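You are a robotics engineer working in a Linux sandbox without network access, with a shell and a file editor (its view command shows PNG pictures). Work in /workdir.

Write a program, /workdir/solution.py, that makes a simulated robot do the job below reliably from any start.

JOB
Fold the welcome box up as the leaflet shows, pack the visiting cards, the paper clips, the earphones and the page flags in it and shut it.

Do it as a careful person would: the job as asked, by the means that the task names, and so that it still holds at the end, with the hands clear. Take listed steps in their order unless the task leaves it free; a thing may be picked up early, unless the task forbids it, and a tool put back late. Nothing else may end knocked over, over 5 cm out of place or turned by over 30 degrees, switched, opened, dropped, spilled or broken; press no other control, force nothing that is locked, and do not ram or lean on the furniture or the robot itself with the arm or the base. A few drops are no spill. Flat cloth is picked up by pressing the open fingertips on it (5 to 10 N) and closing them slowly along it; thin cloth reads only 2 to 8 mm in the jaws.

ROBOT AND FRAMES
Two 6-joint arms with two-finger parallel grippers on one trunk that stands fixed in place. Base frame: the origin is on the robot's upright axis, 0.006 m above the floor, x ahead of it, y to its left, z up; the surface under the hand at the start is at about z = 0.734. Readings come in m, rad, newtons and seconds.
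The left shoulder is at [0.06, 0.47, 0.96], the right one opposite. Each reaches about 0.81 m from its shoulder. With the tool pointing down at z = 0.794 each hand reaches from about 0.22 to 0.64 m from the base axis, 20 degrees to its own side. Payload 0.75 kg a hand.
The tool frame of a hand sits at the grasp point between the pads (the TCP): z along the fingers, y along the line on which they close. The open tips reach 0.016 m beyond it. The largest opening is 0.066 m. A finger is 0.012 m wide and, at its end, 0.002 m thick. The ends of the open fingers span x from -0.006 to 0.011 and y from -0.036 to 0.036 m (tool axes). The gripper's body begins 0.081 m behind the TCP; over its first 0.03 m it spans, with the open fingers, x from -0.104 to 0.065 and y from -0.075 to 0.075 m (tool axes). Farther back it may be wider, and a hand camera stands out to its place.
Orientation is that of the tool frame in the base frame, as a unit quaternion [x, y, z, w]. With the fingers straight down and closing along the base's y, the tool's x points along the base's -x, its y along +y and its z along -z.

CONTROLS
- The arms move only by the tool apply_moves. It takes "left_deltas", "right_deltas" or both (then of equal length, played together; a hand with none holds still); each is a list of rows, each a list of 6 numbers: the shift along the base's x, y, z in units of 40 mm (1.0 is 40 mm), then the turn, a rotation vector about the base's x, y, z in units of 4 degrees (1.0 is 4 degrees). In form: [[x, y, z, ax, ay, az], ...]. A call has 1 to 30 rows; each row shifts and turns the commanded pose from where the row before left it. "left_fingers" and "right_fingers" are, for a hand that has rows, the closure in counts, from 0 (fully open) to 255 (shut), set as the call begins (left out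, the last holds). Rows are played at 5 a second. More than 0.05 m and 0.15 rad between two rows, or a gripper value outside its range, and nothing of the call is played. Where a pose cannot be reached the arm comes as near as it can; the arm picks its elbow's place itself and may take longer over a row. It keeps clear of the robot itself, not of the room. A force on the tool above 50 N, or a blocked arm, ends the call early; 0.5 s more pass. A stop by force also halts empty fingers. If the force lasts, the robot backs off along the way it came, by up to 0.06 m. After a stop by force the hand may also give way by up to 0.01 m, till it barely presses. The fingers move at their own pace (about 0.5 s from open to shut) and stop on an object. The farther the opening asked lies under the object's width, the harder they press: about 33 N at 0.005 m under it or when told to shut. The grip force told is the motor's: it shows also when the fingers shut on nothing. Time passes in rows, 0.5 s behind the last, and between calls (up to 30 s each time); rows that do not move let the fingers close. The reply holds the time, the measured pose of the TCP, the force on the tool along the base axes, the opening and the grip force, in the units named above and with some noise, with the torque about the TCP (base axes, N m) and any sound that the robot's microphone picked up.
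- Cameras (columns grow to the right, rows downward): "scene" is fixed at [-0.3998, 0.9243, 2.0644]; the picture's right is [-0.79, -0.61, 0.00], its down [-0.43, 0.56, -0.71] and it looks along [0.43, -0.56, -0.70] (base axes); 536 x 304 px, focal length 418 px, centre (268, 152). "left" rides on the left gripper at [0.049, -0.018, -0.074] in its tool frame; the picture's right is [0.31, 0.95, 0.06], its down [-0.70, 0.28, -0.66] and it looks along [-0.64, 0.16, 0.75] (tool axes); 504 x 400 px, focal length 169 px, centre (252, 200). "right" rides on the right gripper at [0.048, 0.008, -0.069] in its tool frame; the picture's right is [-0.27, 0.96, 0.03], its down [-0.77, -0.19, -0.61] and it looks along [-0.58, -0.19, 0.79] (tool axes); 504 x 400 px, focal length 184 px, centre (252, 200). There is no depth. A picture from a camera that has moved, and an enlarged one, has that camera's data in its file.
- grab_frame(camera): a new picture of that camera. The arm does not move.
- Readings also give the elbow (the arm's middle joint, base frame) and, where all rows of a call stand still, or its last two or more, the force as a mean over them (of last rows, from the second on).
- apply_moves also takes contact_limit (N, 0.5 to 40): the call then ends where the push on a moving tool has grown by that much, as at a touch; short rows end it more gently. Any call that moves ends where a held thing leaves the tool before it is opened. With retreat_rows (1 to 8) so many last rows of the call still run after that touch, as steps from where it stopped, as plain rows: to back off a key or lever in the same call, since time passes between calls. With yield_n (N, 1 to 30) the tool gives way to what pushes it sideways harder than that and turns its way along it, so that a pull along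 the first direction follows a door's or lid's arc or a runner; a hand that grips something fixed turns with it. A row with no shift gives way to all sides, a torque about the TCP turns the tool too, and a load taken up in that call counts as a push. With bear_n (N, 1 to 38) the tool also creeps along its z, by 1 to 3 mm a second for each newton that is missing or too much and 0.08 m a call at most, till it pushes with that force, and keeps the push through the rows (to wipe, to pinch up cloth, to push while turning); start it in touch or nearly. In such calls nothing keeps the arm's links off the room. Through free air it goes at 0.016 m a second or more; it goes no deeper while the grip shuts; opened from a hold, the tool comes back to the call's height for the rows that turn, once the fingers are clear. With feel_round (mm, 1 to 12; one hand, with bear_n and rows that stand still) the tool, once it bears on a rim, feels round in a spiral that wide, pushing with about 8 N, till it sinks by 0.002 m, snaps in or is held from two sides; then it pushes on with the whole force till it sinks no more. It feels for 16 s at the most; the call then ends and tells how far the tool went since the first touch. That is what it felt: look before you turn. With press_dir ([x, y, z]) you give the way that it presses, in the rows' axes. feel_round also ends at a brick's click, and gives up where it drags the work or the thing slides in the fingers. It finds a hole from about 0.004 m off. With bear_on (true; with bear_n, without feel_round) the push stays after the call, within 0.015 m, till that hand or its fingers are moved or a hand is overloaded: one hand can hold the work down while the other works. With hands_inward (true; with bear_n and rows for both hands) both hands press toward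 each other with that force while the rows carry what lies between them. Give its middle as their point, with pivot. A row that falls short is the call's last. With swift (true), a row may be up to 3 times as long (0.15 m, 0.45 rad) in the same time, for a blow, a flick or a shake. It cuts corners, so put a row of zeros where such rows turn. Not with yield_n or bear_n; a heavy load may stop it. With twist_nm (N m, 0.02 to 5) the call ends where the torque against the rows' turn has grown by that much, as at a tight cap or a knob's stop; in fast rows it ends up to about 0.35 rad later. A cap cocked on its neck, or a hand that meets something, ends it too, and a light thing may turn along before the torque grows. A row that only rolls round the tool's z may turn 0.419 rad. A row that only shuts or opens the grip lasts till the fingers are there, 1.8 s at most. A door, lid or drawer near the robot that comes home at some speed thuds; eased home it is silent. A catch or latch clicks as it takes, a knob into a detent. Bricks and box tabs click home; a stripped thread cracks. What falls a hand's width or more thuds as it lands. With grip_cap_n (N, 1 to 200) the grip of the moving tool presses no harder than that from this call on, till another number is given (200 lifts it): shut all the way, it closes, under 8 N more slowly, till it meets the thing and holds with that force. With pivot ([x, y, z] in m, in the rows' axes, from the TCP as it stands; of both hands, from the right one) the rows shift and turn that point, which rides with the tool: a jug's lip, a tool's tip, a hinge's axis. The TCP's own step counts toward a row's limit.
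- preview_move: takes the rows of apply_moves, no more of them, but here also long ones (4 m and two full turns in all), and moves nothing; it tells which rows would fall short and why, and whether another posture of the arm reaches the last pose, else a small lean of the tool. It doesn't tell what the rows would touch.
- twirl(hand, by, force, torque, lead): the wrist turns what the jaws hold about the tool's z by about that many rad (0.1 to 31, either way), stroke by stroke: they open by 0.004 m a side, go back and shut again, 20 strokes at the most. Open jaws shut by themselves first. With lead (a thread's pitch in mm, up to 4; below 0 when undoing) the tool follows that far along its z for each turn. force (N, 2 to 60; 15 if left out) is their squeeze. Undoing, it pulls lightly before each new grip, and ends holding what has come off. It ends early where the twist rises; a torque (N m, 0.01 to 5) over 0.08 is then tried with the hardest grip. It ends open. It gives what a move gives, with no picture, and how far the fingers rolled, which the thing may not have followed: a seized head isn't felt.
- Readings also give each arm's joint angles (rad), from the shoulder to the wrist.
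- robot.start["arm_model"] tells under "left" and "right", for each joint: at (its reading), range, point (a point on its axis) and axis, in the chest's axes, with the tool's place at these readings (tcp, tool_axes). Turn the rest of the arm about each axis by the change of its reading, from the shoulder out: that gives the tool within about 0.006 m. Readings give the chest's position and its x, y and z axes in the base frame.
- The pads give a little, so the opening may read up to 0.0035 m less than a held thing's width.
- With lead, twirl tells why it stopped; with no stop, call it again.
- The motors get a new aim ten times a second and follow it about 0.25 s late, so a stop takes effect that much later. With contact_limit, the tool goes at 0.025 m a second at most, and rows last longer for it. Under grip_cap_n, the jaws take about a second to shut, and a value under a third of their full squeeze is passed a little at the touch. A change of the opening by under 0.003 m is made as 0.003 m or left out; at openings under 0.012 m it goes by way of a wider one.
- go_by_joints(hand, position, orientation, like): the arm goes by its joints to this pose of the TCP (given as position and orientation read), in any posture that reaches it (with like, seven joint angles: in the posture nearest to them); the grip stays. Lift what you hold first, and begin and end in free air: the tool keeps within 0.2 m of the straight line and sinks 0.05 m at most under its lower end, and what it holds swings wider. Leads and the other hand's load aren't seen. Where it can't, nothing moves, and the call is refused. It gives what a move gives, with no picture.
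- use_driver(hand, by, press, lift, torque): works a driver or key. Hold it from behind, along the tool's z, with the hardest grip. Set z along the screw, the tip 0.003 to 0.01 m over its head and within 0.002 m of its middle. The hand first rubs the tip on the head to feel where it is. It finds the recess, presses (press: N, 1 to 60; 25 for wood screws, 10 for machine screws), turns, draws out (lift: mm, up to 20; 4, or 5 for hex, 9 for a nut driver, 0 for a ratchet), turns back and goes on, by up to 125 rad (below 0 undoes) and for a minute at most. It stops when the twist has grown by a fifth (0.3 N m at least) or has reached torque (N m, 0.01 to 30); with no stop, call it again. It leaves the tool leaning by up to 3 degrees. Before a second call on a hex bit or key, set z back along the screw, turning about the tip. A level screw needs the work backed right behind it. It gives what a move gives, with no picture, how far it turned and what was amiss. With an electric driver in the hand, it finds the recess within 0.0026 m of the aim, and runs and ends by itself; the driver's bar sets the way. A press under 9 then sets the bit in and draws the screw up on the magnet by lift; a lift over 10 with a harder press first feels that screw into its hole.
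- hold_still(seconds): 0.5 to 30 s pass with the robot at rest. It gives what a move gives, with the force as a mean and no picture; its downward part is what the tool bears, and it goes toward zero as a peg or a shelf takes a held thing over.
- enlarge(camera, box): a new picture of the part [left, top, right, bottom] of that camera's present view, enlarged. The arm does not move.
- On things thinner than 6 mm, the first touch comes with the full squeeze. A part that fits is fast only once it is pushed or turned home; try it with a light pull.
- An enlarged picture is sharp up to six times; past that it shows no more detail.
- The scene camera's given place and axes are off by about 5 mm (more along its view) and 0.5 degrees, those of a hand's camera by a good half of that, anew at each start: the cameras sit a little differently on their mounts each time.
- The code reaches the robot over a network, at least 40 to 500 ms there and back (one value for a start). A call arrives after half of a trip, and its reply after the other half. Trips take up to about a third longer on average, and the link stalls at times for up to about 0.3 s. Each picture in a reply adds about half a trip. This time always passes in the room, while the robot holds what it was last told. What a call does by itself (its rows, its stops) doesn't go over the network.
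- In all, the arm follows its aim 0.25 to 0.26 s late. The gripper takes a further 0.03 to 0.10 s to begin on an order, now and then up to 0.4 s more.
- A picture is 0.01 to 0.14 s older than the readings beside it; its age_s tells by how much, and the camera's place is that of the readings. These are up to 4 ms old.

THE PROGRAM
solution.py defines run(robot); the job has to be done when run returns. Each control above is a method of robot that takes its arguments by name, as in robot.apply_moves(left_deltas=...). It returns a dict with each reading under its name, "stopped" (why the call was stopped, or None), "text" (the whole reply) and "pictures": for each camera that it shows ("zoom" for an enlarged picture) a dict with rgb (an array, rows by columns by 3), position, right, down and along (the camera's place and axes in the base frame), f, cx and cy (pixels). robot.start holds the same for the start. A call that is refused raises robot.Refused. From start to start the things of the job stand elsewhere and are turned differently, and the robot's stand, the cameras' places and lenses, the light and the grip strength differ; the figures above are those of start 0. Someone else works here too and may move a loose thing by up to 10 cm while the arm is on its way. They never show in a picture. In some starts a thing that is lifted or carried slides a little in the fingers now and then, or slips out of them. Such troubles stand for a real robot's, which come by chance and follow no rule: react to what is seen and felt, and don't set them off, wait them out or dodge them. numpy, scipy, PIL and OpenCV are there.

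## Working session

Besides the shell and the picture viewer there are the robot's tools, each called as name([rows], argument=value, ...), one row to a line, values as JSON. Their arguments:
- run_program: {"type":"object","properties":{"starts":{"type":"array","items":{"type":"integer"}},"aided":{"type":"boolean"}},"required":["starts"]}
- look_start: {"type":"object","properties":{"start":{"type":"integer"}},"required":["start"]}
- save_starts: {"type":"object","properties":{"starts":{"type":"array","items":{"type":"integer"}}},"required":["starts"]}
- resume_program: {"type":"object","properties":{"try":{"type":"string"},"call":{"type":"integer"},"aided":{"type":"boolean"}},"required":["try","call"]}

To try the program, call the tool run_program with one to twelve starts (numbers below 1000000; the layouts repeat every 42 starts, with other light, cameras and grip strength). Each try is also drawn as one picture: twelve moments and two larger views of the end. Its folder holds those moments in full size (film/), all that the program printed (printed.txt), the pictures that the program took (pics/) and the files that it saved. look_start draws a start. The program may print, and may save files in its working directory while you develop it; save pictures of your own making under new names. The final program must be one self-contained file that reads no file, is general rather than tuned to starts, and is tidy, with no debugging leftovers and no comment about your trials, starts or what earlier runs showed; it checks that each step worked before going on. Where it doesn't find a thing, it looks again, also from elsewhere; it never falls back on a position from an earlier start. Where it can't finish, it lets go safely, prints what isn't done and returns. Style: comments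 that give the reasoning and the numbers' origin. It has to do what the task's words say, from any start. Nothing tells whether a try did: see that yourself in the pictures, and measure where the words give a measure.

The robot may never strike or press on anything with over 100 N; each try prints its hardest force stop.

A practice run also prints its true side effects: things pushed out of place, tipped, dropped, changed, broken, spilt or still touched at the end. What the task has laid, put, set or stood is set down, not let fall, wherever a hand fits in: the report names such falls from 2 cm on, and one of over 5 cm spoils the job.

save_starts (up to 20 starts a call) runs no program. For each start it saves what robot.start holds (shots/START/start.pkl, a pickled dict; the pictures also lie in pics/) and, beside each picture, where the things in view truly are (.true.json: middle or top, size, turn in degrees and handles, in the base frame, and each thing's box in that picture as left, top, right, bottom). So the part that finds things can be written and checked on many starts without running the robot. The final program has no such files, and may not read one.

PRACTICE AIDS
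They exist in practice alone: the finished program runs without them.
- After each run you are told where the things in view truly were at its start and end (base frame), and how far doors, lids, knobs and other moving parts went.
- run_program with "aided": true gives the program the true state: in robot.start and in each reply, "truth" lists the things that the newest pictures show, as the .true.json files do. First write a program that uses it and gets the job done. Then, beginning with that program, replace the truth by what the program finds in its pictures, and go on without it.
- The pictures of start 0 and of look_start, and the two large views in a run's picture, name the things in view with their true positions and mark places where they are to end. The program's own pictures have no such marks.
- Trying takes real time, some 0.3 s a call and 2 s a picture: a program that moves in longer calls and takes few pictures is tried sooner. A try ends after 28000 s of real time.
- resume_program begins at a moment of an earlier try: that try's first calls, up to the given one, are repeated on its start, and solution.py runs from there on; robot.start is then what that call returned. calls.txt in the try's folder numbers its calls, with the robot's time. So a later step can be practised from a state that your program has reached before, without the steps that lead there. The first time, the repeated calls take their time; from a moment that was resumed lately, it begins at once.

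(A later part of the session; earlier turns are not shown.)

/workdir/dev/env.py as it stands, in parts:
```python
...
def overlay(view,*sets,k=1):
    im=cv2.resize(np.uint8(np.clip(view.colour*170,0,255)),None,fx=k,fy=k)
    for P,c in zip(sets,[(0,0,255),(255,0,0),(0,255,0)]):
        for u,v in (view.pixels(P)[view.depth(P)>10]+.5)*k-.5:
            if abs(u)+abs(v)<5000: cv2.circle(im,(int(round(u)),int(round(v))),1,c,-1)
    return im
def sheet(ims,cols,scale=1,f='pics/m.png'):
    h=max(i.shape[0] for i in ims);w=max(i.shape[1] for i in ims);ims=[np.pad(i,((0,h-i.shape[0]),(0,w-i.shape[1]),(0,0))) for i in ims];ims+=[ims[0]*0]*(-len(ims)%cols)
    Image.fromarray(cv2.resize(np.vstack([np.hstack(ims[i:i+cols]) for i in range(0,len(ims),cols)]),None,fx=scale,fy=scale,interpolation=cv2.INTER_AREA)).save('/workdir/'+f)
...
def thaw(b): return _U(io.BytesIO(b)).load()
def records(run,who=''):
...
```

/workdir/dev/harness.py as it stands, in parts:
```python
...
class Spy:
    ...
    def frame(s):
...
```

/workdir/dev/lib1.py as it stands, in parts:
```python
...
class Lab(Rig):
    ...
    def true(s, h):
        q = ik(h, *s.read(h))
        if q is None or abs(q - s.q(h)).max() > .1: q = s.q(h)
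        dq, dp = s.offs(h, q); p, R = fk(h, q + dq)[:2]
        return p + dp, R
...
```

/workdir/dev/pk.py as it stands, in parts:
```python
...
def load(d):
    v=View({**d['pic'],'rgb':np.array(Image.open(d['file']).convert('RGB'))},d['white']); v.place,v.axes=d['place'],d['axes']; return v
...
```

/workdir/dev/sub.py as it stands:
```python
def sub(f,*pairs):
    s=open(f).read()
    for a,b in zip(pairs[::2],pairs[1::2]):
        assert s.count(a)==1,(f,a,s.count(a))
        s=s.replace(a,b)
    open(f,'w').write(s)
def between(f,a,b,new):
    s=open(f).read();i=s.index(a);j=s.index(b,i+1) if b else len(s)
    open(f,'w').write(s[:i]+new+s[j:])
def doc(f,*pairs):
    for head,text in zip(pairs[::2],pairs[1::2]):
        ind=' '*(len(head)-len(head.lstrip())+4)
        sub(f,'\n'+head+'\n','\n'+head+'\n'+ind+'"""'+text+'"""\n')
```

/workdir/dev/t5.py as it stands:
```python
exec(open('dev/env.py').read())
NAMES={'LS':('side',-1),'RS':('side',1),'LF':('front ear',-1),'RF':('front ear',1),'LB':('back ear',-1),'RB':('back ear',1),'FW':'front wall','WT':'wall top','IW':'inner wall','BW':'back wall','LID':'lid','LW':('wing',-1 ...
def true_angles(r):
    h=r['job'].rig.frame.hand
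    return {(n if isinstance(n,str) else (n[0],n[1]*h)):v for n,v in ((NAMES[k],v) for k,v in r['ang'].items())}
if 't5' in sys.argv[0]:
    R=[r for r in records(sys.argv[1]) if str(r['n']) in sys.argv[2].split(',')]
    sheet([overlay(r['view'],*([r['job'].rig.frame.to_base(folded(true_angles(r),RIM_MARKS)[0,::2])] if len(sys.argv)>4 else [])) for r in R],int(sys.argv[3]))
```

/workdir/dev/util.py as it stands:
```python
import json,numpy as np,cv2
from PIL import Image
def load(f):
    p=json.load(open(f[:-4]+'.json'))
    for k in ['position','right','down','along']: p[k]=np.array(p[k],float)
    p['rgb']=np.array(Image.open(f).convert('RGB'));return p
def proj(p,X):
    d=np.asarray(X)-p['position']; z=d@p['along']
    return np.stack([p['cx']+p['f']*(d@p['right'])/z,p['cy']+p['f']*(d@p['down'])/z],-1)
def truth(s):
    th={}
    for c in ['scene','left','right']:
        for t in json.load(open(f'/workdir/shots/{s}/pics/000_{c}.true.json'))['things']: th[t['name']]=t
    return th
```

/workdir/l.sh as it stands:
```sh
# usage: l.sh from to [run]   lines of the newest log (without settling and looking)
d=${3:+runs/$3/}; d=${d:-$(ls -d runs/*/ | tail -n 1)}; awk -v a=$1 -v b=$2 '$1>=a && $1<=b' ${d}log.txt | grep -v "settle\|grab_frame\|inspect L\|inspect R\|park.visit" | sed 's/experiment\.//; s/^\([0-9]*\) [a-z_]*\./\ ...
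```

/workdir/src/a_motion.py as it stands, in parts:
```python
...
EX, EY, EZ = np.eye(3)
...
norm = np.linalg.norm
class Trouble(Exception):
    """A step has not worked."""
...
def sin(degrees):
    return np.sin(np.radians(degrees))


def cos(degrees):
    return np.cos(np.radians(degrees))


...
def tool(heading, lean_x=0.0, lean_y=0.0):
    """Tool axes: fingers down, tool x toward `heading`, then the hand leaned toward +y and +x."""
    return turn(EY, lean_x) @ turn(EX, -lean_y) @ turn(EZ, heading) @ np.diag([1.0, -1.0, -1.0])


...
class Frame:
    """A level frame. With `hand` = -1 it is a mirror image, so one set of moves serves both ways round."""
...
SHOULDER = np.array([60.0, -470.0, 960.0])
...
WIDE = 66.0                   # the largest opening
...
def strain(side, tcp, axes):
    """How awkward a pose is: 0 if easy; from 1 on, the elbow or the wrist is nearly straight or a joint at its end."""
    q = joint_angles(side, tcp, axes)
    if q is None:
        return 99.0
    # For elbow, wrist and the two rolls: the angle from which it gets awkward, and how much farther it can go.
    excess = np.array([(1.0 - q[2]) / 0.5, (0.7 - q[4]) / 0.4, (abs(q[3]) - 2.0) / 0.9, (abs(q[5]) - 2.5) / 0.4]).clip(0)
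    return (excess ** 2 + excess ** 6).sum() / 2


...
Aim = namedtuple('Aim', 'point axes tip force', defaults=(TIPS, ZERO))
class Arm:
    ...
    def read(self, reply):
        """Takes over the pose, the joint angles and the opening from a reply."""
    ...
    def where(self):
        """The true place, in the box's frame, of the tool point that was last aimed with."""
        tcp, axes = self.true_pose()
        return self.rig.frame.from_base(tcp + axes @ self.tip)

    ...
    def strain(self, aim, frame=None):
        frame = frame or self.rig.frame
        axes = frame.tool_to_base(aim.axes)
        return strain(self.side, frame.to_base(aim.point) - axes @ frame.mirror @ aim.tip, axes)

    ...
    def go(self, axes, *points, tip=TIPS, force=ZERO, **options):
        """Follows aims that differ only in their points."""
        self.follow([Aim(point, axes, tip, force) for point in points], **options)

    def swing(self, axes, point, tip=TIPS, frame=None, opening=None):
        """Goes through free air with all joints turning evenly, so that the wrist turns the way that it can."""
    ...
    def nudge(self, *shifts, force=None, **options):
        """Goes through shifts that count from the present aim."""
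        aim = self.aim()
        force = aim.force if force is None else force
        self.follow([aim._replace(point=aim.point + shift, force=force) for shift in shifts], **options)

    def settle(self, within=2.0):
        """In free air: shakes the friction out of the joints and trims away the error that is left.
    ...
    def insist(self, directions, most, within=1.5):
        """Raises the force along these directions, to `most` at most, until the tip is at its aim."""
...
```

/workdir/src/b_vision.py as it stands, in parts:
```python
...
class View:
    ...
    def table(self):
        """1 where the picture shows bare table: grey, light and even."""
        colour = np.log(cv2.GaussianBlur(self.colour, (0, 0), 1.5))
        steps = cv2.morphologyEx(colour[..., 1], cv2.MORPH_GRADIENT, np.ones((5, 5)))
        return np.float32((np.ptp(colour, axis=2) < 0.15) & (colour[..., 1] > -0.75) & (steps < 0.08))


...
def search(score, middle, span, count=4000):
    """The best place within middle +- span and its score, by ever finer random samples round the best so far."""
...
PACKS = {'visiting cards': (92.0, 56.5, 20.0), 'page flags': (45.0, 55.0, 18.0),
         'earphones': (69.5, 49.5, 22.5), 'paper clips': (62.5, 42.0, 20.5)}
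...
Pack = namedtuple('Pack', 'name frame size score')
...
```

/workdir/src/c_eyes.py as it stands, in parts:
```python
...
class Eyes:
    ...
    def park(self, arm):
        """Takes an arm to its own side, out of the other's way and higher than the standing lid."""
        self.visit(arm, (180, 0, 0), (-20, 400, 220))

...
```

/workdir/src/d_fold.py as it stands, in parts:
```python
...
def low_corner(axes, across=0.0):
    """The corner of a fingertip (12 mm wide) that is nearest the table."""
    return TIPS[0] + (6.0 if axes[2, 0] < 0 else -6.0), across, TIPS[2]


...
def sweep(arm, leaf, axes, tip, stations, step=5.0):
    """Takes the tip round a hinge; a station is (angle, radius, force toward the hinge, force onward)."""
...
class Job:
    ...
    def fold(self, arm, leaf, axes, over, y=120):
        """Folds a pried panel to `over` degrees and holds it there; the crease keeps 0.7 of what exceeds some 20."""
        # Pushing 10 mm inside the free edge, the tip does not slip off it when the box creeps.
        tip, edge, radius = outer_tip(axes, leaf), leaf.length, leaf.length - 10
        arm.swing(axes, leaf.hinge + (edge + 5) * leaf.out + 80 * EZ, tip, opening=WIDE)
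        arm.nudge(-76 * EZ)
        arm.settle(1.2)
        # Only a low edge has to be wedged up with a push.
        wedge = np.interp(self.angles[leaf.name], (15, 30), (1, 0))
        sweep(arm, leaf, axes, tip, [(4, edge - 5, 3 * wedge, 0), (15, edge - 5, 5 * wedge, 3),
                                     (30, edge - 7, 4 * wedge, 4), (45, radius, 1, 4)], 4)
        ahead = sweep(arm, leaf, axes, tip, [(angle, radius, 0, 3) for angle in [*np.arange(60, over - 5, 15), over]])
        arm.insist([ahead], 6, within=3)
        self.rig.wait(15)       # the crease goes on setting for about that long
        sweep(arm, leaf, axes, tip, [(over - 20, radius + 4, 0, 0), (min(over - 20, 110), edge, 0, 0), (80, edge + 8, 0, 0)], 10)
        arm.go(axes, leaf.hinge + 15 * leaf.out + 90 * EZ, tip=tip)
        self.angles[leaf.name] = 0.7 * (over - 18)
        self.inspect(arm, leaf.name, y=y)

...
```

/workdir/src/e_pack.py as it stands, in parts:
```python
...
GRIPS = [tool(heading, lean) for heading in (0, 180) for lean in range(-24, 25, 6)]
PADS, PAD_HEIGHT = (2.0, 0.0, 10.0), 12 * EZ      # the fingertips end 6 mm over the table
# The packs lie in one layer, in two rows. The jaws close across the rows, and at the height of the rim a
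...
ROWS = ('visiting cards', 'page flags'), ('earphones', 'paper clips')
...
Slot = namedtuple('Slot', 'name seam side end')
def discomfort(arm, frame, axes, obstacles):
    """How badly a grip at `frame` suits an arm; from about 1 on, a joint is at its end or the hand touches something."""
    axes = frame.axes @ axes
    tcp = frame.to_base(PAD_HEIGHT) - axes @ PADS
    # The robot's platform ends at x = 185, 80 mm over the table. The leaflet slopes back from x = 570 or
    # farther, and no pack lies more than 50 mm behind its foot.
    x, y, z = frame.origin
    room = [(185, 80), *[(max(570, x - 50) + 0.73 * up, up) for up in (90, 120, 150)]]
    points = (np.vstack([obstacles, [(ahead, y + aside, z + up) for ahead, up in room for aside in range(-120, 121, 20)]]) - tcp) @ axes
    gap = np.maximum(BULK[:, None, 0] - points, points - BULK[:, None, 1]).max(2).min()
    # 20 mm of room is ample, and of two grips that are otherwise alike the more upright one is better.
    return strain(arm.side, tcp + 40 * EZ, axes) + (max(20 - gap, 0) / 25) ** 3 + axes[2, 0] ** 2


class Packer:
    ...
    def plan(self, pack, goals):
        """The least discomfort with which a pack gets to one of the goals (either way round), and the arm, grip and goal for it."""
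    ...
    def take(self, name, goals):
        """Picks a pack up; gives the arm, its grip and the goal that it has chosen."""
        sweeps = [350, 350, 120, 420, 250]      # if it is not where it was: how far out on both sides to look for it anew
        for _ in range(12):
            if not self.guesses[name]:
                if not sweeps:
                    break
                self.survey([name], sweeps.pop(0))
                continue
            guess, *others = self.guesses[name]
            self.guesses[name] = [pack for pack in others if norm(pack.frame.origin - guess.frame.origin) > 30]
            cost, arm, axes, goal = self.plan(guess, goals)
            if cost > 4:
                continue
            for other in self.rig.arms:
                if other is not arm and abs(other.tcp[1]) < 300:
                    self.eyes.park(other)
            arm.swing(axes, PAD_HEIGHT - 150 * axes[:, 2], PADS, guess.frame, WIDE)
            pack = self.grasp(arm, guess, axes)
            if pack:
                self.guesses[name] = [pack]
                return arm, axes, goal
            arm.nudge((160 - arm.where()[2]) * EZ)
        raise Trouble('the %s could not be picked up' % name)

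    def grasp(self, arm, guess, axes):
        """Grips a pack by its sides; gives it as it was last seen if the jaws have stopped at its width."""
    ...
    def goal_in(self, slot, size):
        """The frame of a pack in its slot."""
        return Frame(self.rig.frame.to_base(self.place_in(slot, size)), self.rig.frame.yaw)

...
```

```bash
cd /workdir; grep -h "sight=" runs/085_start*/log.txt | sed 's/.*sight=//' | paste -sd' '; echo; grep -n "TROUBLE" runs/085_start2[247]/log.txt | cut -c1-120; n=$(grep -m1 TROUBLE runs/085_start27/log.txt | cut -d' ' -f1); sh l.sh $((n-6)) $((n+3)) 085_start27 | cut -c1-170; echo; n=$(grep -m1 TROUBLE runs/085_start24/log.txt | cut -d' ' -f1); sh l.sh $((n-10)) $((n+5)) 085_start24 | cut -c1-150; echo; grep -E "PACK|take|grasp" runs/085_start22/log.txt | head -12 | cut -c1-150
```

```text
65/64 85/84 91/92 64/63 82/82 90/90 62/62 83/83 91/91 65/64 81/80 90/92 67/66 80/80 91/91 67/66 85/84 91/92 65/64 82/81 91/92 67/66 82/82 90/88 65/65 81/81 91/92 65/65 85/84 91/92

runs/085_start22/log.txt:826:757 TROUBLE Trouble('the earphones could not be picked up')
runs/085_start22/log.txt:917:845 TROUBLE Trouble('the earphones could not be picked up')
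runs/085_start22/log.txt:1008:933 TROUBLE Trouble('the earphones could not be picked up')
runs/085_start24/log.txt:810:721 TROUBLE Trouble('left hand out of reach, approached as far as the arm can: row 4 (row 4
runs/085_start24/log.txt:870:766 TROUBLE Trouble('left hand out of reach, approached as far as the arm can: row 5 (row 5
runs/085_start24/log.txt:932:813 TROUBLE Trouble('left hand out of reach, approached as far as the arm can: row 3 (row 3
runs/085_start27/log.txt:660:600 TROUBLE Trouble('stopped in row 11 (left hand): the force on the tool passed its limit 
594 TRACK True err -1,-9,-0.9 at 406,-110,0 t1361
594 MEASURE RW=94/94
595 fold L -128,247,80.7 e0,-1,1 F-4,5,1 w65.8 box1,8,1 tilt3 
596 fold L -130,248,4.5 e-2,0,0 F-1,0,-2 RS90 
599 fold L -116,246,19.3 e-12,-2,-3 f4,0,2 F12,-5,4 LW32 
600 fold L -115,247,20.8 e-60,-1,6 f1,0,-3 F0,1,3 LW35 box0,7,0 tilt3 STOP stopped in row 11 (left hand): the force on the tool passed its limit 
600 TROUBLE Trouble('stopped in row 11 (left hand): the force on the tool passed its limit at 50 N (the readings are from after the stop); the commanded pose is now the m
601 stand_clear L -115,247,20.8 e0,0,-0 F5,-2,-2 w66.1 box0,8,0 tilt3 stops so far: 1, the hardest at 50 N
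602 stand_clear L -115,247,20.8 e0,0,-0 F5,-3,-2 stops so far: 1, the hardest at 50 N
603 stand_clear L -112,246,131.8 e3,0,2 F0,-1,4 BW3 LID-1 LW20 box-1,8,0 tilt2 stops so far: 1, the hardest at 50 N

711 take L 180,144,148.8 e0,0,-0 F9,-8,0 w65.7 
712 look L 217,148,95.6 e1,1,1 F12,-8,-1 
713 PACK hones 1/20 0.80 err -1,-4,-1 size 0,0
713 UNREACH grasp.look left [239. 149. 45.] [0.59, 1.21, 0.52, -0.32, 1.1, -2.44]
714 look L 239,150,43.7 e1,2,-1 F13,-9,-3 BW39 
715 PACK hones 1/20 0.75 err -1,-4,-0 size 0,1
715 UNREACH take.grasp left [241. 149. 40.] [0.59, 1.23, 0.48, -0.32, 1.11, -2.44]
716 grasp L 240,151,38.8 e-1,2,-1 F13,-9,-1 w65.7 BW38 
720 UNREACH take.grasp left [241. 149. 35.] [0.59, 1.24, 0.48, -0.32, 1.1, -2.44]
721 grasp L 244,148,35.0 e3,-1,23 F-3,3,-2 left hand out of reach, approached as far as the arm can: row 4 (row 4: joint 2 at its end (1 is at the sho
721 TROUBLE Trouble('left hand out of reach, approached as far as the arm can: row 4 (row 4: joint 2 at its end (1 is at the shoulder); short by 0.006
722 stand_clear R -24,-400,218.6 e-2,-1,-1 F-6,-2,-0 w66.0 
723 stand_clear R -24,-400,218.5 e-2,-1,-1 F-6,-2,0 
724 stand_clear R -24,-400,218.5 e-2,-1,-1 F-5,-2,0 
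726 UNREACH _sc.stand_clear left [244. 148. 35.] [0.59, 1.24, 0.49, -0.32, 1.07, -2.43]

62 move.take L -99,357,160.1 e-2,0,-2 F-1,-2,-3 w66.0  
63 grasp.look L -98,356,96.7 e-1,-1,-3 F0,0,-3  
64 PACK clips 1/20 0.95 err -7,3,1 size -0,-1
65 grasp.look L -98,356,42.2 e0,0,-3 F-1,-1,-2  
66 PACK clips 1/20 0.94 err -8,3,0 size -1,-0
67 take.grasp L -98,355,38.0 e0,-1,-2 F-1,0,-3 w60.1  
68 grasp.settle L -99,356,37.2 e-1,0,-3 F-1,-1,-2  
69 grasp.settle L -100,356,37.3 e-3,-1,-3 F-3,0,0  
70 grasp.settle L -99,356,39.9 e-1,-1,-0 F-2,-1,-0  
71 take.grasp L -98,356,13.1 e0,-1,1 F-1,0,-3  
72 take.grasp L -101,356,11.4 e-3,0,-1 F2,0,-2 w43.3  
73 take.grasp L -101,356,11.4 e-3,0,-1 F2,0,-1 w43.3  
```

```bash
cd /workdir && sed -n '/    def solve/,/    def swing/p' src/a_motion.py; python3 - <<'EOF'
import pickle
s=pickle.load(open('shots/0/start.pkl','rb'))
for j in s['arm_model']['left']['joints'] if 'joints' in s['arm_model']['left'] else []: print(j['range'])
EOF
python3 - <<'EOF'
exec(open('/workdir/dev/env.py').read())
ims=[]
for s in (22,24):
    R=records('085_start%d'%s,'survey')
    print(s,[(r['n'],r['cam']) for r in R][:12])
    for r in R[6:12]:
        if (r['cam']=='right')==(s==22) and len(ims)<(2 if s==22 else 4): ims.append(overlay(r['view']))
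    th=R[-1]['th']; print({k:v for k,v in th.get('welcome box leaflet',{}).items() if k in('centre','size','yaw')})
sheet(ims,2)
EOF
```

```text
    def solve(self, tcp, axes):
        """The true joint angles for a true pose. If there are none, the move that was being planned is given up."""
        q = joint_angles(self.side, tcp - self.shift, axes)
        if q is None:
            self.aim_here()
            raise Trouble('the %s arm cannot reach that far' % self.name)
        return q

    def strain(self, aim, frame=None):
        frame = frame or self.rig.frame
        axes = frame.tool_to_base(aim.axes)
        return strain(self.side, frame.to_base(aim.point) - axes @ frame.mirror @ aim.tip, axes)

    def set_aim(self, point, axes, force):
        """Aims the tip at a point of the base frame; `q_aim` is what the joints will read there."""
        tcp = point - axes @ self.tip
        q = self.solve(tcp, axes)
        q = q - self.zero - self.give * Posture(self.side, q).weight
        # The lead against friction changes sides once a joint has gone back by an encoder step (1.5 mrad).
        self.way = np.clip(self.way + (q - self.q_aim) / 0.0008, -1, 1)
        self.tcp, self.axes, self.force, self.q_aim = tcp, axes, force, q

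    def go(self, axes, *points, tip=TIPS, force=ZERO, **options):
        """Follows aims that differ only in their points."""
        self.follow([Aim(point, axes, tip, force) for point in points], **options)

    def swing(self, axes, point, tip=TIPS, frame=None, opening=None):
22 [(49, 'left'), (51, 'left'), (53, 'left'), (56, 'right'), (58, 'right'), (60, 'right'), (90, 'left'), (92, 'left'), (94, 'left'), (97, 'right'), (99, 'right'), (101, 'right')]
{'centre': [0.753, 0.084, 0.877], 'size': [0.42, 0.193, 0.265], 'yaw': -85.0}
24 [(49, 'left'), (51, 'left'), (53, 'left'), (56, 'right'), (58, 'right'), (60, 'right'), (606, 'left'), (608, 'left'), (610, 'left'), (613, 'right'), (615, 'right'), (617, 'right')]
{'centre': [0.679, -0.124, 0.863], 'size': [0.42, 0.193, 0.265], 'yaw': -95.0}
```

View /workdir/pics/m.png

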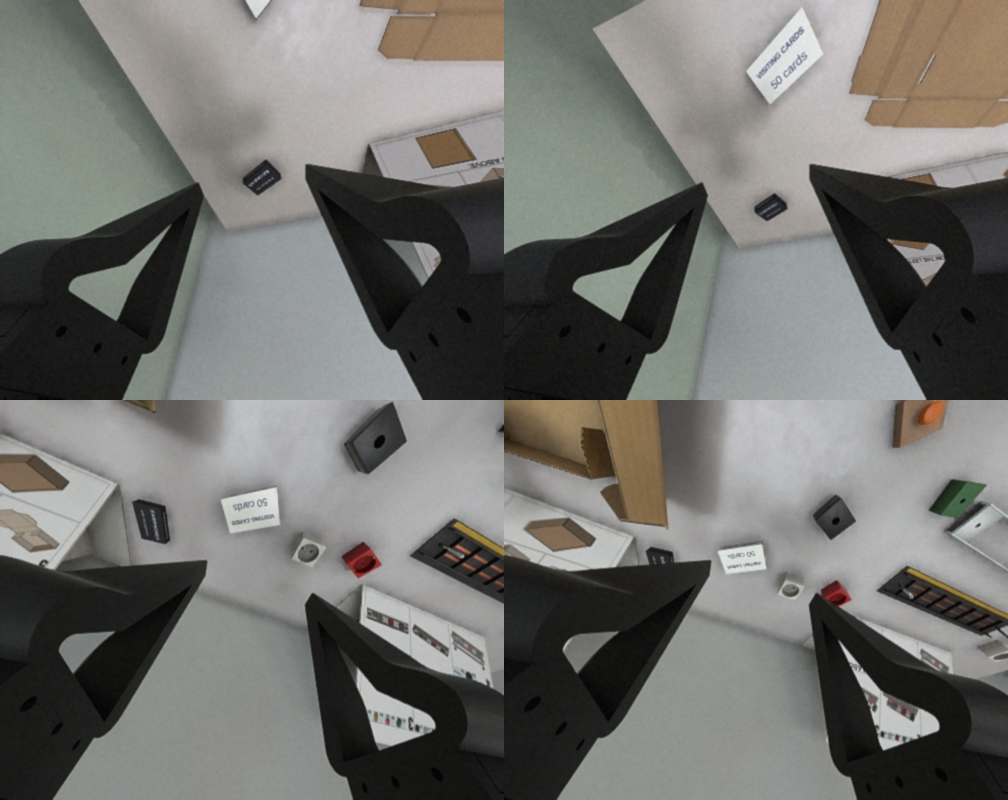

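```bash
cd /workdir && sh l.sh 578 600 085_start27 | cut -c1-130; sh l.sh 612 640 085_start27 | grep -E "fold |TRACK|MEAS|press" | sed 's/stops so far.*//' | cut -c1-130; echo; for s in 20 21 23 25 28 29 30; do grep -B14 -E "MEASURE LW=[89]" runs/085_start$s/log.txt | grep -E "\.fold [LR]" | sed -n 3,4p | cut -c1-130; done;  python3 dev/t5.py 085_start27 592,594 2 o
```

```text
578 press R 0,158,2.0 e0,0,-1 f0,0,-32 F-8,-14,-25 box2,10,1 tilt3 
582 TRACK True err -1,-9,-0.9 at 406,-110,0 t1319
583 fold L 128,247,80.5 e0,-1,0 F8,-3,-0 w65.8 box1,9,1 tilt3 
584 fold L 127,248,5.1 e-1,0,1 F7,-3,-2 
586 fold L 102,244,28.0 e-2,-4,6 f-4,0,2 F-11,5,2 RW60 
587 fold L 53,244,16.2 e-2,-4,1 f-1,0,-3 F-3,2,-5 RW156 
588 fold RW158 
589 fold L 90,246,48.5 e-1,-2,-0 F7,-4,-2 RW94 
590 fold L 97,246,90.0 e0,-2,0 F0,-1,4 
594 TRACK True err -1,-9,-0.9 at 406,-110,0 t1361
594 MEASURE RW=94/94
595 fold L -128,247,80.7 e0,-1,1 F-4,5,1 w65.8 box1,8,1 tilt3 
596 fold L -130,248,4.5 e-2,0,0 F-1,0,-2 RS90 
599 fold L -116,246,19.3 e-12,-2,-3 f4,0,2 F12,-5,4 LW32 
600 fold L -115,247,20.8 e-60,-1,6 f1,0,-3 F0,1,3 LW35 box0,7,0 tilt3 STOP stopped in row 11 (left hand): the force on the tool pa
600 TROUBLE Trouble('stopped in row 11 (left hand): the force on the tool passed its limit at 50 N (the readings are from after th
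615 TRACK True err -2,-7,-1.1 at 403,-109,-1 t1406
620 press R 0,158,2.1 e0,0,-1 f0,0,-32 F-8,-14,-24 box2,9,1 tilt3 
624 TRACK True err -1,-8,-0.6 at 404,-110,-1 t1425
625 fold L -125,248,81.1 e3,0,1 F-4,5,3 w65.8 box1,8,1 tilt3 
626 fold L -125,247,4.6 e3,-1,1 F-1,-1,-2 
631 fold L -108,246,20.8 e-4,-2,-1 f4,0,2 F8,-2,5 LW48 
632 fold L -54,246,16.6 e0,-2,1 f1,0,-3 F6,-2,-6 LW154 
633 fold 
634 fold L -91,248,48.8 e0,0,0 F-5,4,4 LW93 
635 fold L -97,248,90.4 e0,0,0 F-1,-1,4 LW92 
639 TRACK True err -1,-9,-0.7 at 404,-111,-1 t1470
639 MEASURE LW=86/92

586 fold_lid_panels.fold L -116,248,18.0 e-12,0,-4 f4,0,2 F13,-5,3 LW32 
587 fold_lid_panels.fold L -54,243,17.0 e1,-5,2 f1,0,-3 F6,-2,-5 LW151 box-6,2,0 tilt3 
541 fold_lid_panels.fold LW150 
542 fold_lid_panels.fold L -88,247,50.8 e3,-1,2 F-4,5,3 LW90 
563 fold_lid_panels.fold LW152 box0,-4,-1 tilt2 
564 fold_lid_panels.fold L -89,247,49.5 e1,-1,1 F-5,5,3 LW91 
695 fold_lid_panels.fold L -57,246,13.4 e-2,-2,-2 f1,0,-3 F9,-5,-4 LW156 
697 fold_lid_panels.fold L -92,248,47.0 e-2,0,-2 F-5,5,3 LW94 
620 fold_lid_panels.fold L -56,246,16.3 e-1,-2,1 f1,0,-3 F6,-2,-5 LW150 
621 fold_lid_panels.fold LW152 
586 fold_lid_panels.fold L -99,245,25.8 e5,-3,4 f4,0,2 F3,1,3 LW64 box1,4,0 tilt3 
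587 fold_lid_panels.fold L -55,246,16.7 e-1,-2,1 f1,0,-3 F4,-4,-4 LW152 
```

View /workdir/pics/m.png

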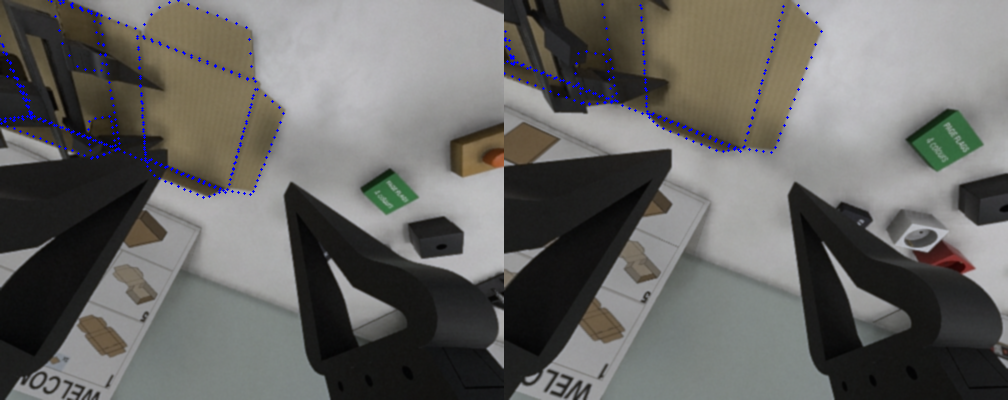

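```bash
cd /workdir && python3 - <<'EOF'
import glob,re,collections
import numpy as np
D=collections.defaultdict(list)
for f in sorted(glob.glob('runs/08[35]_start*/log.txt')+glob.glob('runs/078_start*/log.txt')):
    for l in open(f):
        m=re.search(r'\.fold [LR] (\S+) e(\S+) f(-?4,0,2|0,-4,2) F\S+ (.*)',l)
        if m:
            e=np.array(eval(m[2]));fv=np.array(eval(m[3]));ah=np.sign(fv)*.707
            a=re.search(r'(LS|RS|LW|RW|FL)(\d\d)',m[4])
            k=('side' if 'fold_sides' in l else 'lid')+m[3]
            D[k].append((round(float(-e@ah)),int(a[2]) if a else 0))
for k,v in D.items(): print(k,' '.join('%d/%d'%x for x in sorted(v)[::-1][:16]))
EOF
cat > dev/t27.py <<'EOF'
exec(open('dev/env.py').read())
import re
# true start places of the packs in layouts 0..31
L={}
for n in range(20):
    th={}
    for f in glob.glob('shots/%d/pics/*.true.json'%n):
        t=json.load(open(f)); t=t['things'] if isinstance(t,dict) else t
        th.update({x['name']:x for x in t})
    L[n]=th
for n in range(20,32):
    A=pickle.load(open('runs/085_start%d/state.pkl'%n,'rb'))[1]; th={}
    for r in A[:26][::-1]: th.update(r['th'])
    L[n]=th
pickle.dump(L,open('dev/layouts.pkl','wb'))
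rows=[]
for n,th in L.items():
    for name in PACKS:
        if name in th:
            c=1000*np.array(th[name]['centre']); s=np.array([60,470*np.sign(c[1])]); d=c[:2]-s
            rows.append((round(norm(d)),n,name[-5:],*c[:2].round(),round((th[name]['yaw']+90*(name=='page flags')-np.degrees(np.arctan2(d[1],d[0]))+90)%180-90)))
rows.sort(reverse=True)
for r in rows[:14]+rows[-4:]: print(*r)
EOF
python3 dev/t27.py
```

```text
side4,0,2 11/35 10/37 9/38 9/36 8/41 8/40 8/39 8/39 8/37 8/37 6/44 6/44 6/44 6/43 6/43 6/42
side-4,0,2 -1/57 -1/57 -1/54 -1/54 -3/60 -3/60 -3/59 -3/58 -3/57 -4/61 -4/60 -4/60 -4/60 -4/60 -4/60 -4/60
lid-4,0,2 -2/60 -2/55 -2/55 -3/61 -3/57 -3/57 -3/56 -3/54 -4/63 -4/62 -4/62 -4/62 -4/61 -4/60 -4/59 -4/58
lid4,0,2 11/35 11/34 11/33 11/33 11/32 11/32 10/37 8/40 8/40 8/38 8/38 7/40 7/39 6/38 6/0 4/48
lid0,-4,2 9/36 8/38 8/37 8/37 7/37 6/42 6/41 6/40 6/38 4/45 4/45 4/44 3/48 3/48 3/47 3/46
670 24 hones 649.0 151.0 33
661 22 hones 712.0 -364.0 -67
628 13 flags 681.0 374.0 22
622 30 cards 628.0 216.0 -55
619 19 clips 615.0 197.0 -30
613 6 clips 669.0 -398.0 3
607 18 flags 605.0 203.0 70
603 17 hones 605.0 213.0 28
601 10 clips 653.0 -375.0 -46
593 17 flags 648.0 -395.0 -56
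590 21 clips 646.0 -402.0 -60
590 16 flags 610.0 256.0 32
582 18 clips 638.0 -398.0 -65
582 10 flags 602.0 -258.0 -51
280 28 flags 340.0 -465.0 23
270 30 clips 329.0 -489.0 76
269 1 hones 325.0 -422.0 -71
243 2 cards 300.0 -510.0 19
```

```bash
cd /workdir && grep -c "draw_near" src/e_pack.py; cp -r src src_old85 && python3 - <<'EOF'
exec(open('dev/sub.py').read())
sub('src/d_fold.py','''        sweep(arm, leaf, axes, tip, [(4, edge - 5, 3 * wedge, 0), (15, edge - 5, 5 * wedge, 3),
                                     (30, edge - 7, 4 * wedge, 4), (45, radius, 1, 4)], 4)
        ahead = sweep(arm, leaf, axes, tip, [(angle, radius, 0, 3) for angle in [*np.arange(60, over - 5, 15), over]])
''','''        sweep(arm, leaf, axes, tip, [(4, edge - 5, 3 * wedge, 0), (15, edge - 5, 5 * wedge, 3), (30, edge - 7, 4 * wedge, 4)], 4)
        # Up to about 50 degrees the edge may cling to the pad, and an arm that trails far behind its aim bears down on it.
        for angle in (45, 60):
            if not arm.insist([sweep(arm, leaf, axes, tip, [(angle, radius, 0, 4)], 4)], 18, within=5):
                raise Trouble('a panel has jammed against the finger')
        ahead = sweep(arm, leaf, axes, tip, [(angle, radius, 0, 3) for angle in [*np.arange(75, over - 5, 15), over]])
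''')
sub('src/a_motion.py','''    # For elbow, wrist and the two rolls: the angle from which it gets awkward, and how much farther it can go.
    excess = np.array([(1.0 - q[2]) / 0.5, (0.7 - q[4]) / 0.4, (abs(q[3]) - 2.0) / 0.9, (abs(q[5]) - 2.5) / 0.4]).clip(0)
''','''    # For shoulder, elbow, wrist and the two rolls: the angle from which it gets awkward, and how much farther it can go.
    excess = np.array([(q[1] - 1.13) / 0.1, (1.0 - q[2]) / 0.5, (0.7 - q[4]) / 0.4,
                       (abs(q[3]) - 2.0) / 0.9, (abs(q[5]) - 2.5) / 0.4]).clip(0)
''')
f='src/e_pack.py'
sub(f,'''    return strain(arm.side, tcp + 40 * EZ, axes) + (max(20 - gap, 0) / 25) ** 3 + axes[2, 0] ** 2
''','''    return max(strain(arm.side, tcp + up * EZ, axes) for up in (0, 40)) + (max(20 - gap, 0) / 25) ** 3 + axes[2, 0] ** 2


def from_shoulder(pack):
    """The level way to a pack from the shoulder on its side."""
    place = pack.frame.origin[:2]
    return place - np.copysign(SHOULDER[:2], place)
''','''PADS, PAD_HEIGHT =''','''EASY_REACH = 570.0      # up to this far from its shoulder, an arm has elbow to spare with the hand upright
PADS, PAD_HEIGHT =''',
'''            if cost > 4:
                continue
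            for other in self.rig.arms:
                if other is not arm and abs(other.tcp[1]) < 300:
                    self.eyes.park(other)
            arm.swing(axes, PAD_HEIGHT - 150 * axes[:, 2], PADS, guess.frame, WIDE)
            pack = self.grasp(arm, guess, axes)
            if pack:
                self.guesses[name] = [pack]
                return arm, axes, goal
            arm.nudge((160 - arm.where()[2]) * EZ)
        raise Trouble('the %s could not be picked up' % name)
''','''            if cost > 1 and norm(from_shoulder(guess)) > EASY_REACH + 25:
                self.draw_near(guess)
            elif cost < 4:
                self.make_way(arm)
                arm.swing(axes, PAD_HEIGHT - 150 * axes[:, 2], PADS, guess.frame, WIDE)
                pack = self.grasp(arm, guess, axes)
                if pack:
                    self.guesses[name] = [pack]
                    return arm, axes, goal
                arm.nudge((160 - arm.where()[2]) * EZ)
        raise Trouble('the %s could not be picked up' % name)

    def make_way(self, arm):
        """Takes the other arm away from the middle of the table."""
        for other in self.rig.arms:
            if other is not arm and abs(other.tcp[1]) < 300:
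                self.eyes.park(other)

    def draw_near(self, pack):
        """Hooks the fingertips behind a pack that lies too far out for a level grip, and rakes it toward the shoulder."""
        arm, (x, y) = max(self.rig.arms, key=lambda arm: arm.side * pack.frame.origin[1]), from_shoulder(pack)
        line = Frame(pack.frame.origin, np.degrees(np.arctan2(y, x)))
        # The tips go 10 mm below its top; that high up, the leaning fingers' edges are some 12 mm nearer.
        behind = np.array([abs(line.axes[:, 0] @ pack.frame.axes) @ pack.size / 2 + 12, 0, pack.size[2] - 10])
        drawn = behind - (np.hypot(x, y) - EASY_REACH) * EX
        # The least lean that reaches hooks best; with more than 42 degrees, the hand's camera would brush over the packs.
        axes = min((tool(180, -lean) for lean in range(24, 43, 3)),
                   key=lambda axes: arm.strain(Aim(behind, axes, low_corner(axes)), line) + 2 * axes[2, 0] ** 2)
        self.guesses[pack.name], tip = [], low_corner(axes)
        self.make_way(arm)
        arm.swing(axes, behind - 140 * axes[:, 2], tip, line, opening=30)
        arm.go(axes, behind + 20 * EZ, tip=tip, frame=line, step=15)
        arm.settle()
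        arm.go(axes, behind, drawn, drawn + 25 * EZ, tip=tip, frame=line, step=4)
        arm.nudge(80 * EZ)
''')
EOF
cat > dev/t28.py <<'EOF'
exec(open('dev/env.py').read())
L=pickle.load(open('dev/layouts.pkl','rb'))
S=pickle.load(open('runs/085_start24/state.pkl','rb'))[0]
job=thaw(S[min(k for k in S if k>620)]); P=job.packer
def costs(name,x,y,yaw,z,hand):
    job.rig.frame=Frame([406,0,z],0,hand)
    p=Pack(name,Frame([x,y,z],yaw),np.array(PACKS[name]),1)
    other=[r for r in ROWS if name in r][0]; other=other[1-other.index(name)]
    c=[P.plan(p,[P.goal_in(Slot(name,side*(PACKS[other][0]-PACKS[name][0])/2,side,end),p.size)])[0] for side in (1,-1) for end in (1,-1)]
    return p,np.array(c)
def rake(p):
    arm=job.rig.arms[int(p.frame.origin[1]<0)];x,y=from_shoulder(p);line=Frame(p.frame.origin,np.degrees(np.arctan2(y,x)))
    b=np.array([abs(line.axes[:,0]@p.frame.axes)@p.size/2+12,0,p.size[2]-10])
    o=[(arm.strain(Aim(b,tool(180,-l),low_corner(tool(180,-l))),line),l) for l in range(24,43,3)]
    return '%.1f@%d'%min(o,key=lambda t:t[0]+2*sin(t[1])**2)
np.set_printoptions(precision=2)
for n,th in L.items():
    b=th['welcome box']; z=1000*b['centre'][2]-1.5; hand=1 if cos(b['yaw'])>0 else -1
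    for name in PACKS:
        if name in th:
            t=th[name]; p,c=costs(name,*1000*np.array(t['centre'][:2]),t['yaw']+90*(name=='page flags'),z,hand)
            if c.max()>0.7 or norm(from_shoulder(p))>595: print(n,name[-5:],p.frame.origin.round(),round(norm(from_shoulder(p))),c,rake(p) if norm(from_shoulder(p))>595 else '')
for side,ang in ((1,-33),(1,-28),(1,-10),(-1,9),(-1,28)):
    x,y=60+570*cos(ang),470*side+570*sin(ang)
    print(side,ang,round(x),round(y),np.array([costs('earphones',x,y,yaw,731,1)[1].max() for yaw in range(0,180,20)]))
EOF
python3 dev/t28.py
```

```text
0
1 flags [ 612. -426.  750.] 554 [1.51 0.52 0.63 0.51] 
1 clips [443. 285. 750.] 425 [0.12 0.98 0.06 0.2 ] 
2 flags [601. 379. 738.] 549 [0.82 0.49 0.57 0.48] 
3 hones [338. 235. 746.] 364 [0.49 1.93 0.47 0.56] 
4 flags [ 619. -403.  742.] 563 [1.08 0.86 0.96 0.9 ] 
4 hones [419. 292. 742.] 401 [0.24 0.78 0.22 0.31] 
6 flags [604. 328. 742.] 562 [0.54 0.69 0.65 0.85] 
6 clips [ 669. -398.  742.] 613 [0.92 0.69 0.76 0.76] 0.1@24
9 hones [ 499. -384.  748.] 447 [1.14 0.06 0.15 0.  ] 
9 clips [576. 308. 748.] 541 [0.34 1.2  0.26 0.43] 
10 hones [607. 329. 744.] 565 [0.52 1.2  0.51 0.58] 
10 clips [ 653. -375.  744.] 601 [1.15 0.98 1.01 1.01] 0.0@24
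11 cards [ 626. -353.  744.] 578 [1.16 1.01 1.01 1.01] 
11 hones [604. 266. 744.] 581 [0.72 1.31 0.71 0.78] 
12 hones [589. 261. 742.] 569 [0.41 0.83 0.4  0.47] 
13 flags [681. 374. 736.] 628 [0.64 0.76 0.83 0.95] 0.1@27
15 flags [ 525. -511.  734.] 467 [1.46 0.15 0.08 0.  ] 
15 hones [463. 251. 734.] 459 [0.38 2.43 0.29 0.52] 
16 flags [610. 256. 748.] 590 [0.48 0.64 0.65 0.79] 
16 clips [ 580. -365.  748.] 530 [1.5  0.4  0.54 0.38] 
17 flags [ 648. -395.  734.] 593 [1.46 0.97 1.14 1.04] 
17 hones [605. 213. 734.] 603 [0.54 0.61 0.56 0.56] 0.1@24
18 flags [605. 203. 734.] 607 [0.82 0.96 0.88 1.12] 0.0@24
18 clips [ 638. -398.  734.] 582 [1.71 0.84 0.85 0.85] 
19 hones [ 484. -493.  744.] 425 [0.77 0.04 0.11 0.  ] 
19 clips [615. 197. 744.] 619 [0.86 1.42 0.86 0.89] 0.1@27
21 clips [ 646. -402.  740.] 590 [1.49 0.94 0.98 0.94] 
22 flags [605. 355. 744.] 557 [0.61 1.22 0.57 0.61] 
22 hones [ 712. -364.  744.] 661 [99. 99. 99. 99.] 0.2@39
23 flags [ 597. -361.  746.] 548 [1.62 0.59 0.64 0.51] 
24 hones [649. 151. 730.] 670 [99. 99. 99. 99.] 1.1@42
26 flags [572. 243. 746.] 560 [1.4  0.46 0.39 0.27] 
26 hones [ 522. -404.  746.] 467 [0.04 0.73 0.   0.11] 
28 cards [314. 262. 730.] 328 [1.16 1.18 1.16 1.16] 
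28 hones [564. 257. 730.] 547 [0.17 1.03 0.15 0.24] 
30 cards [628. 216. 746.] 622 [1.23 1.31 1.23 1.23] 0.1@30
31 hones [466. 250. 738.] 462 [0.41 1.61 0.32 0.46] 
1 -33 538 160 [0.95 2.52 1.26 0.82 2.26 1.27 1.52 1.96 1.66]
1 -28 563 202 [0.77 1.01 1.61 1.38 1.11 0.82 1.93 0.83 0.78]
1 -10 621 371 [0.89 0.82 1.24 1.05 1.3  1.25 1.05 1.27 0.98]
-1 9 623 -381 [0.94 1.01 1.3  1.3  1.33 1.39 1.3  1.27 0.86]
-1 28 563 -202 [0.47 0.64 0.61 0.46 0.73 1.17 0.52 0.45 0.43]
```

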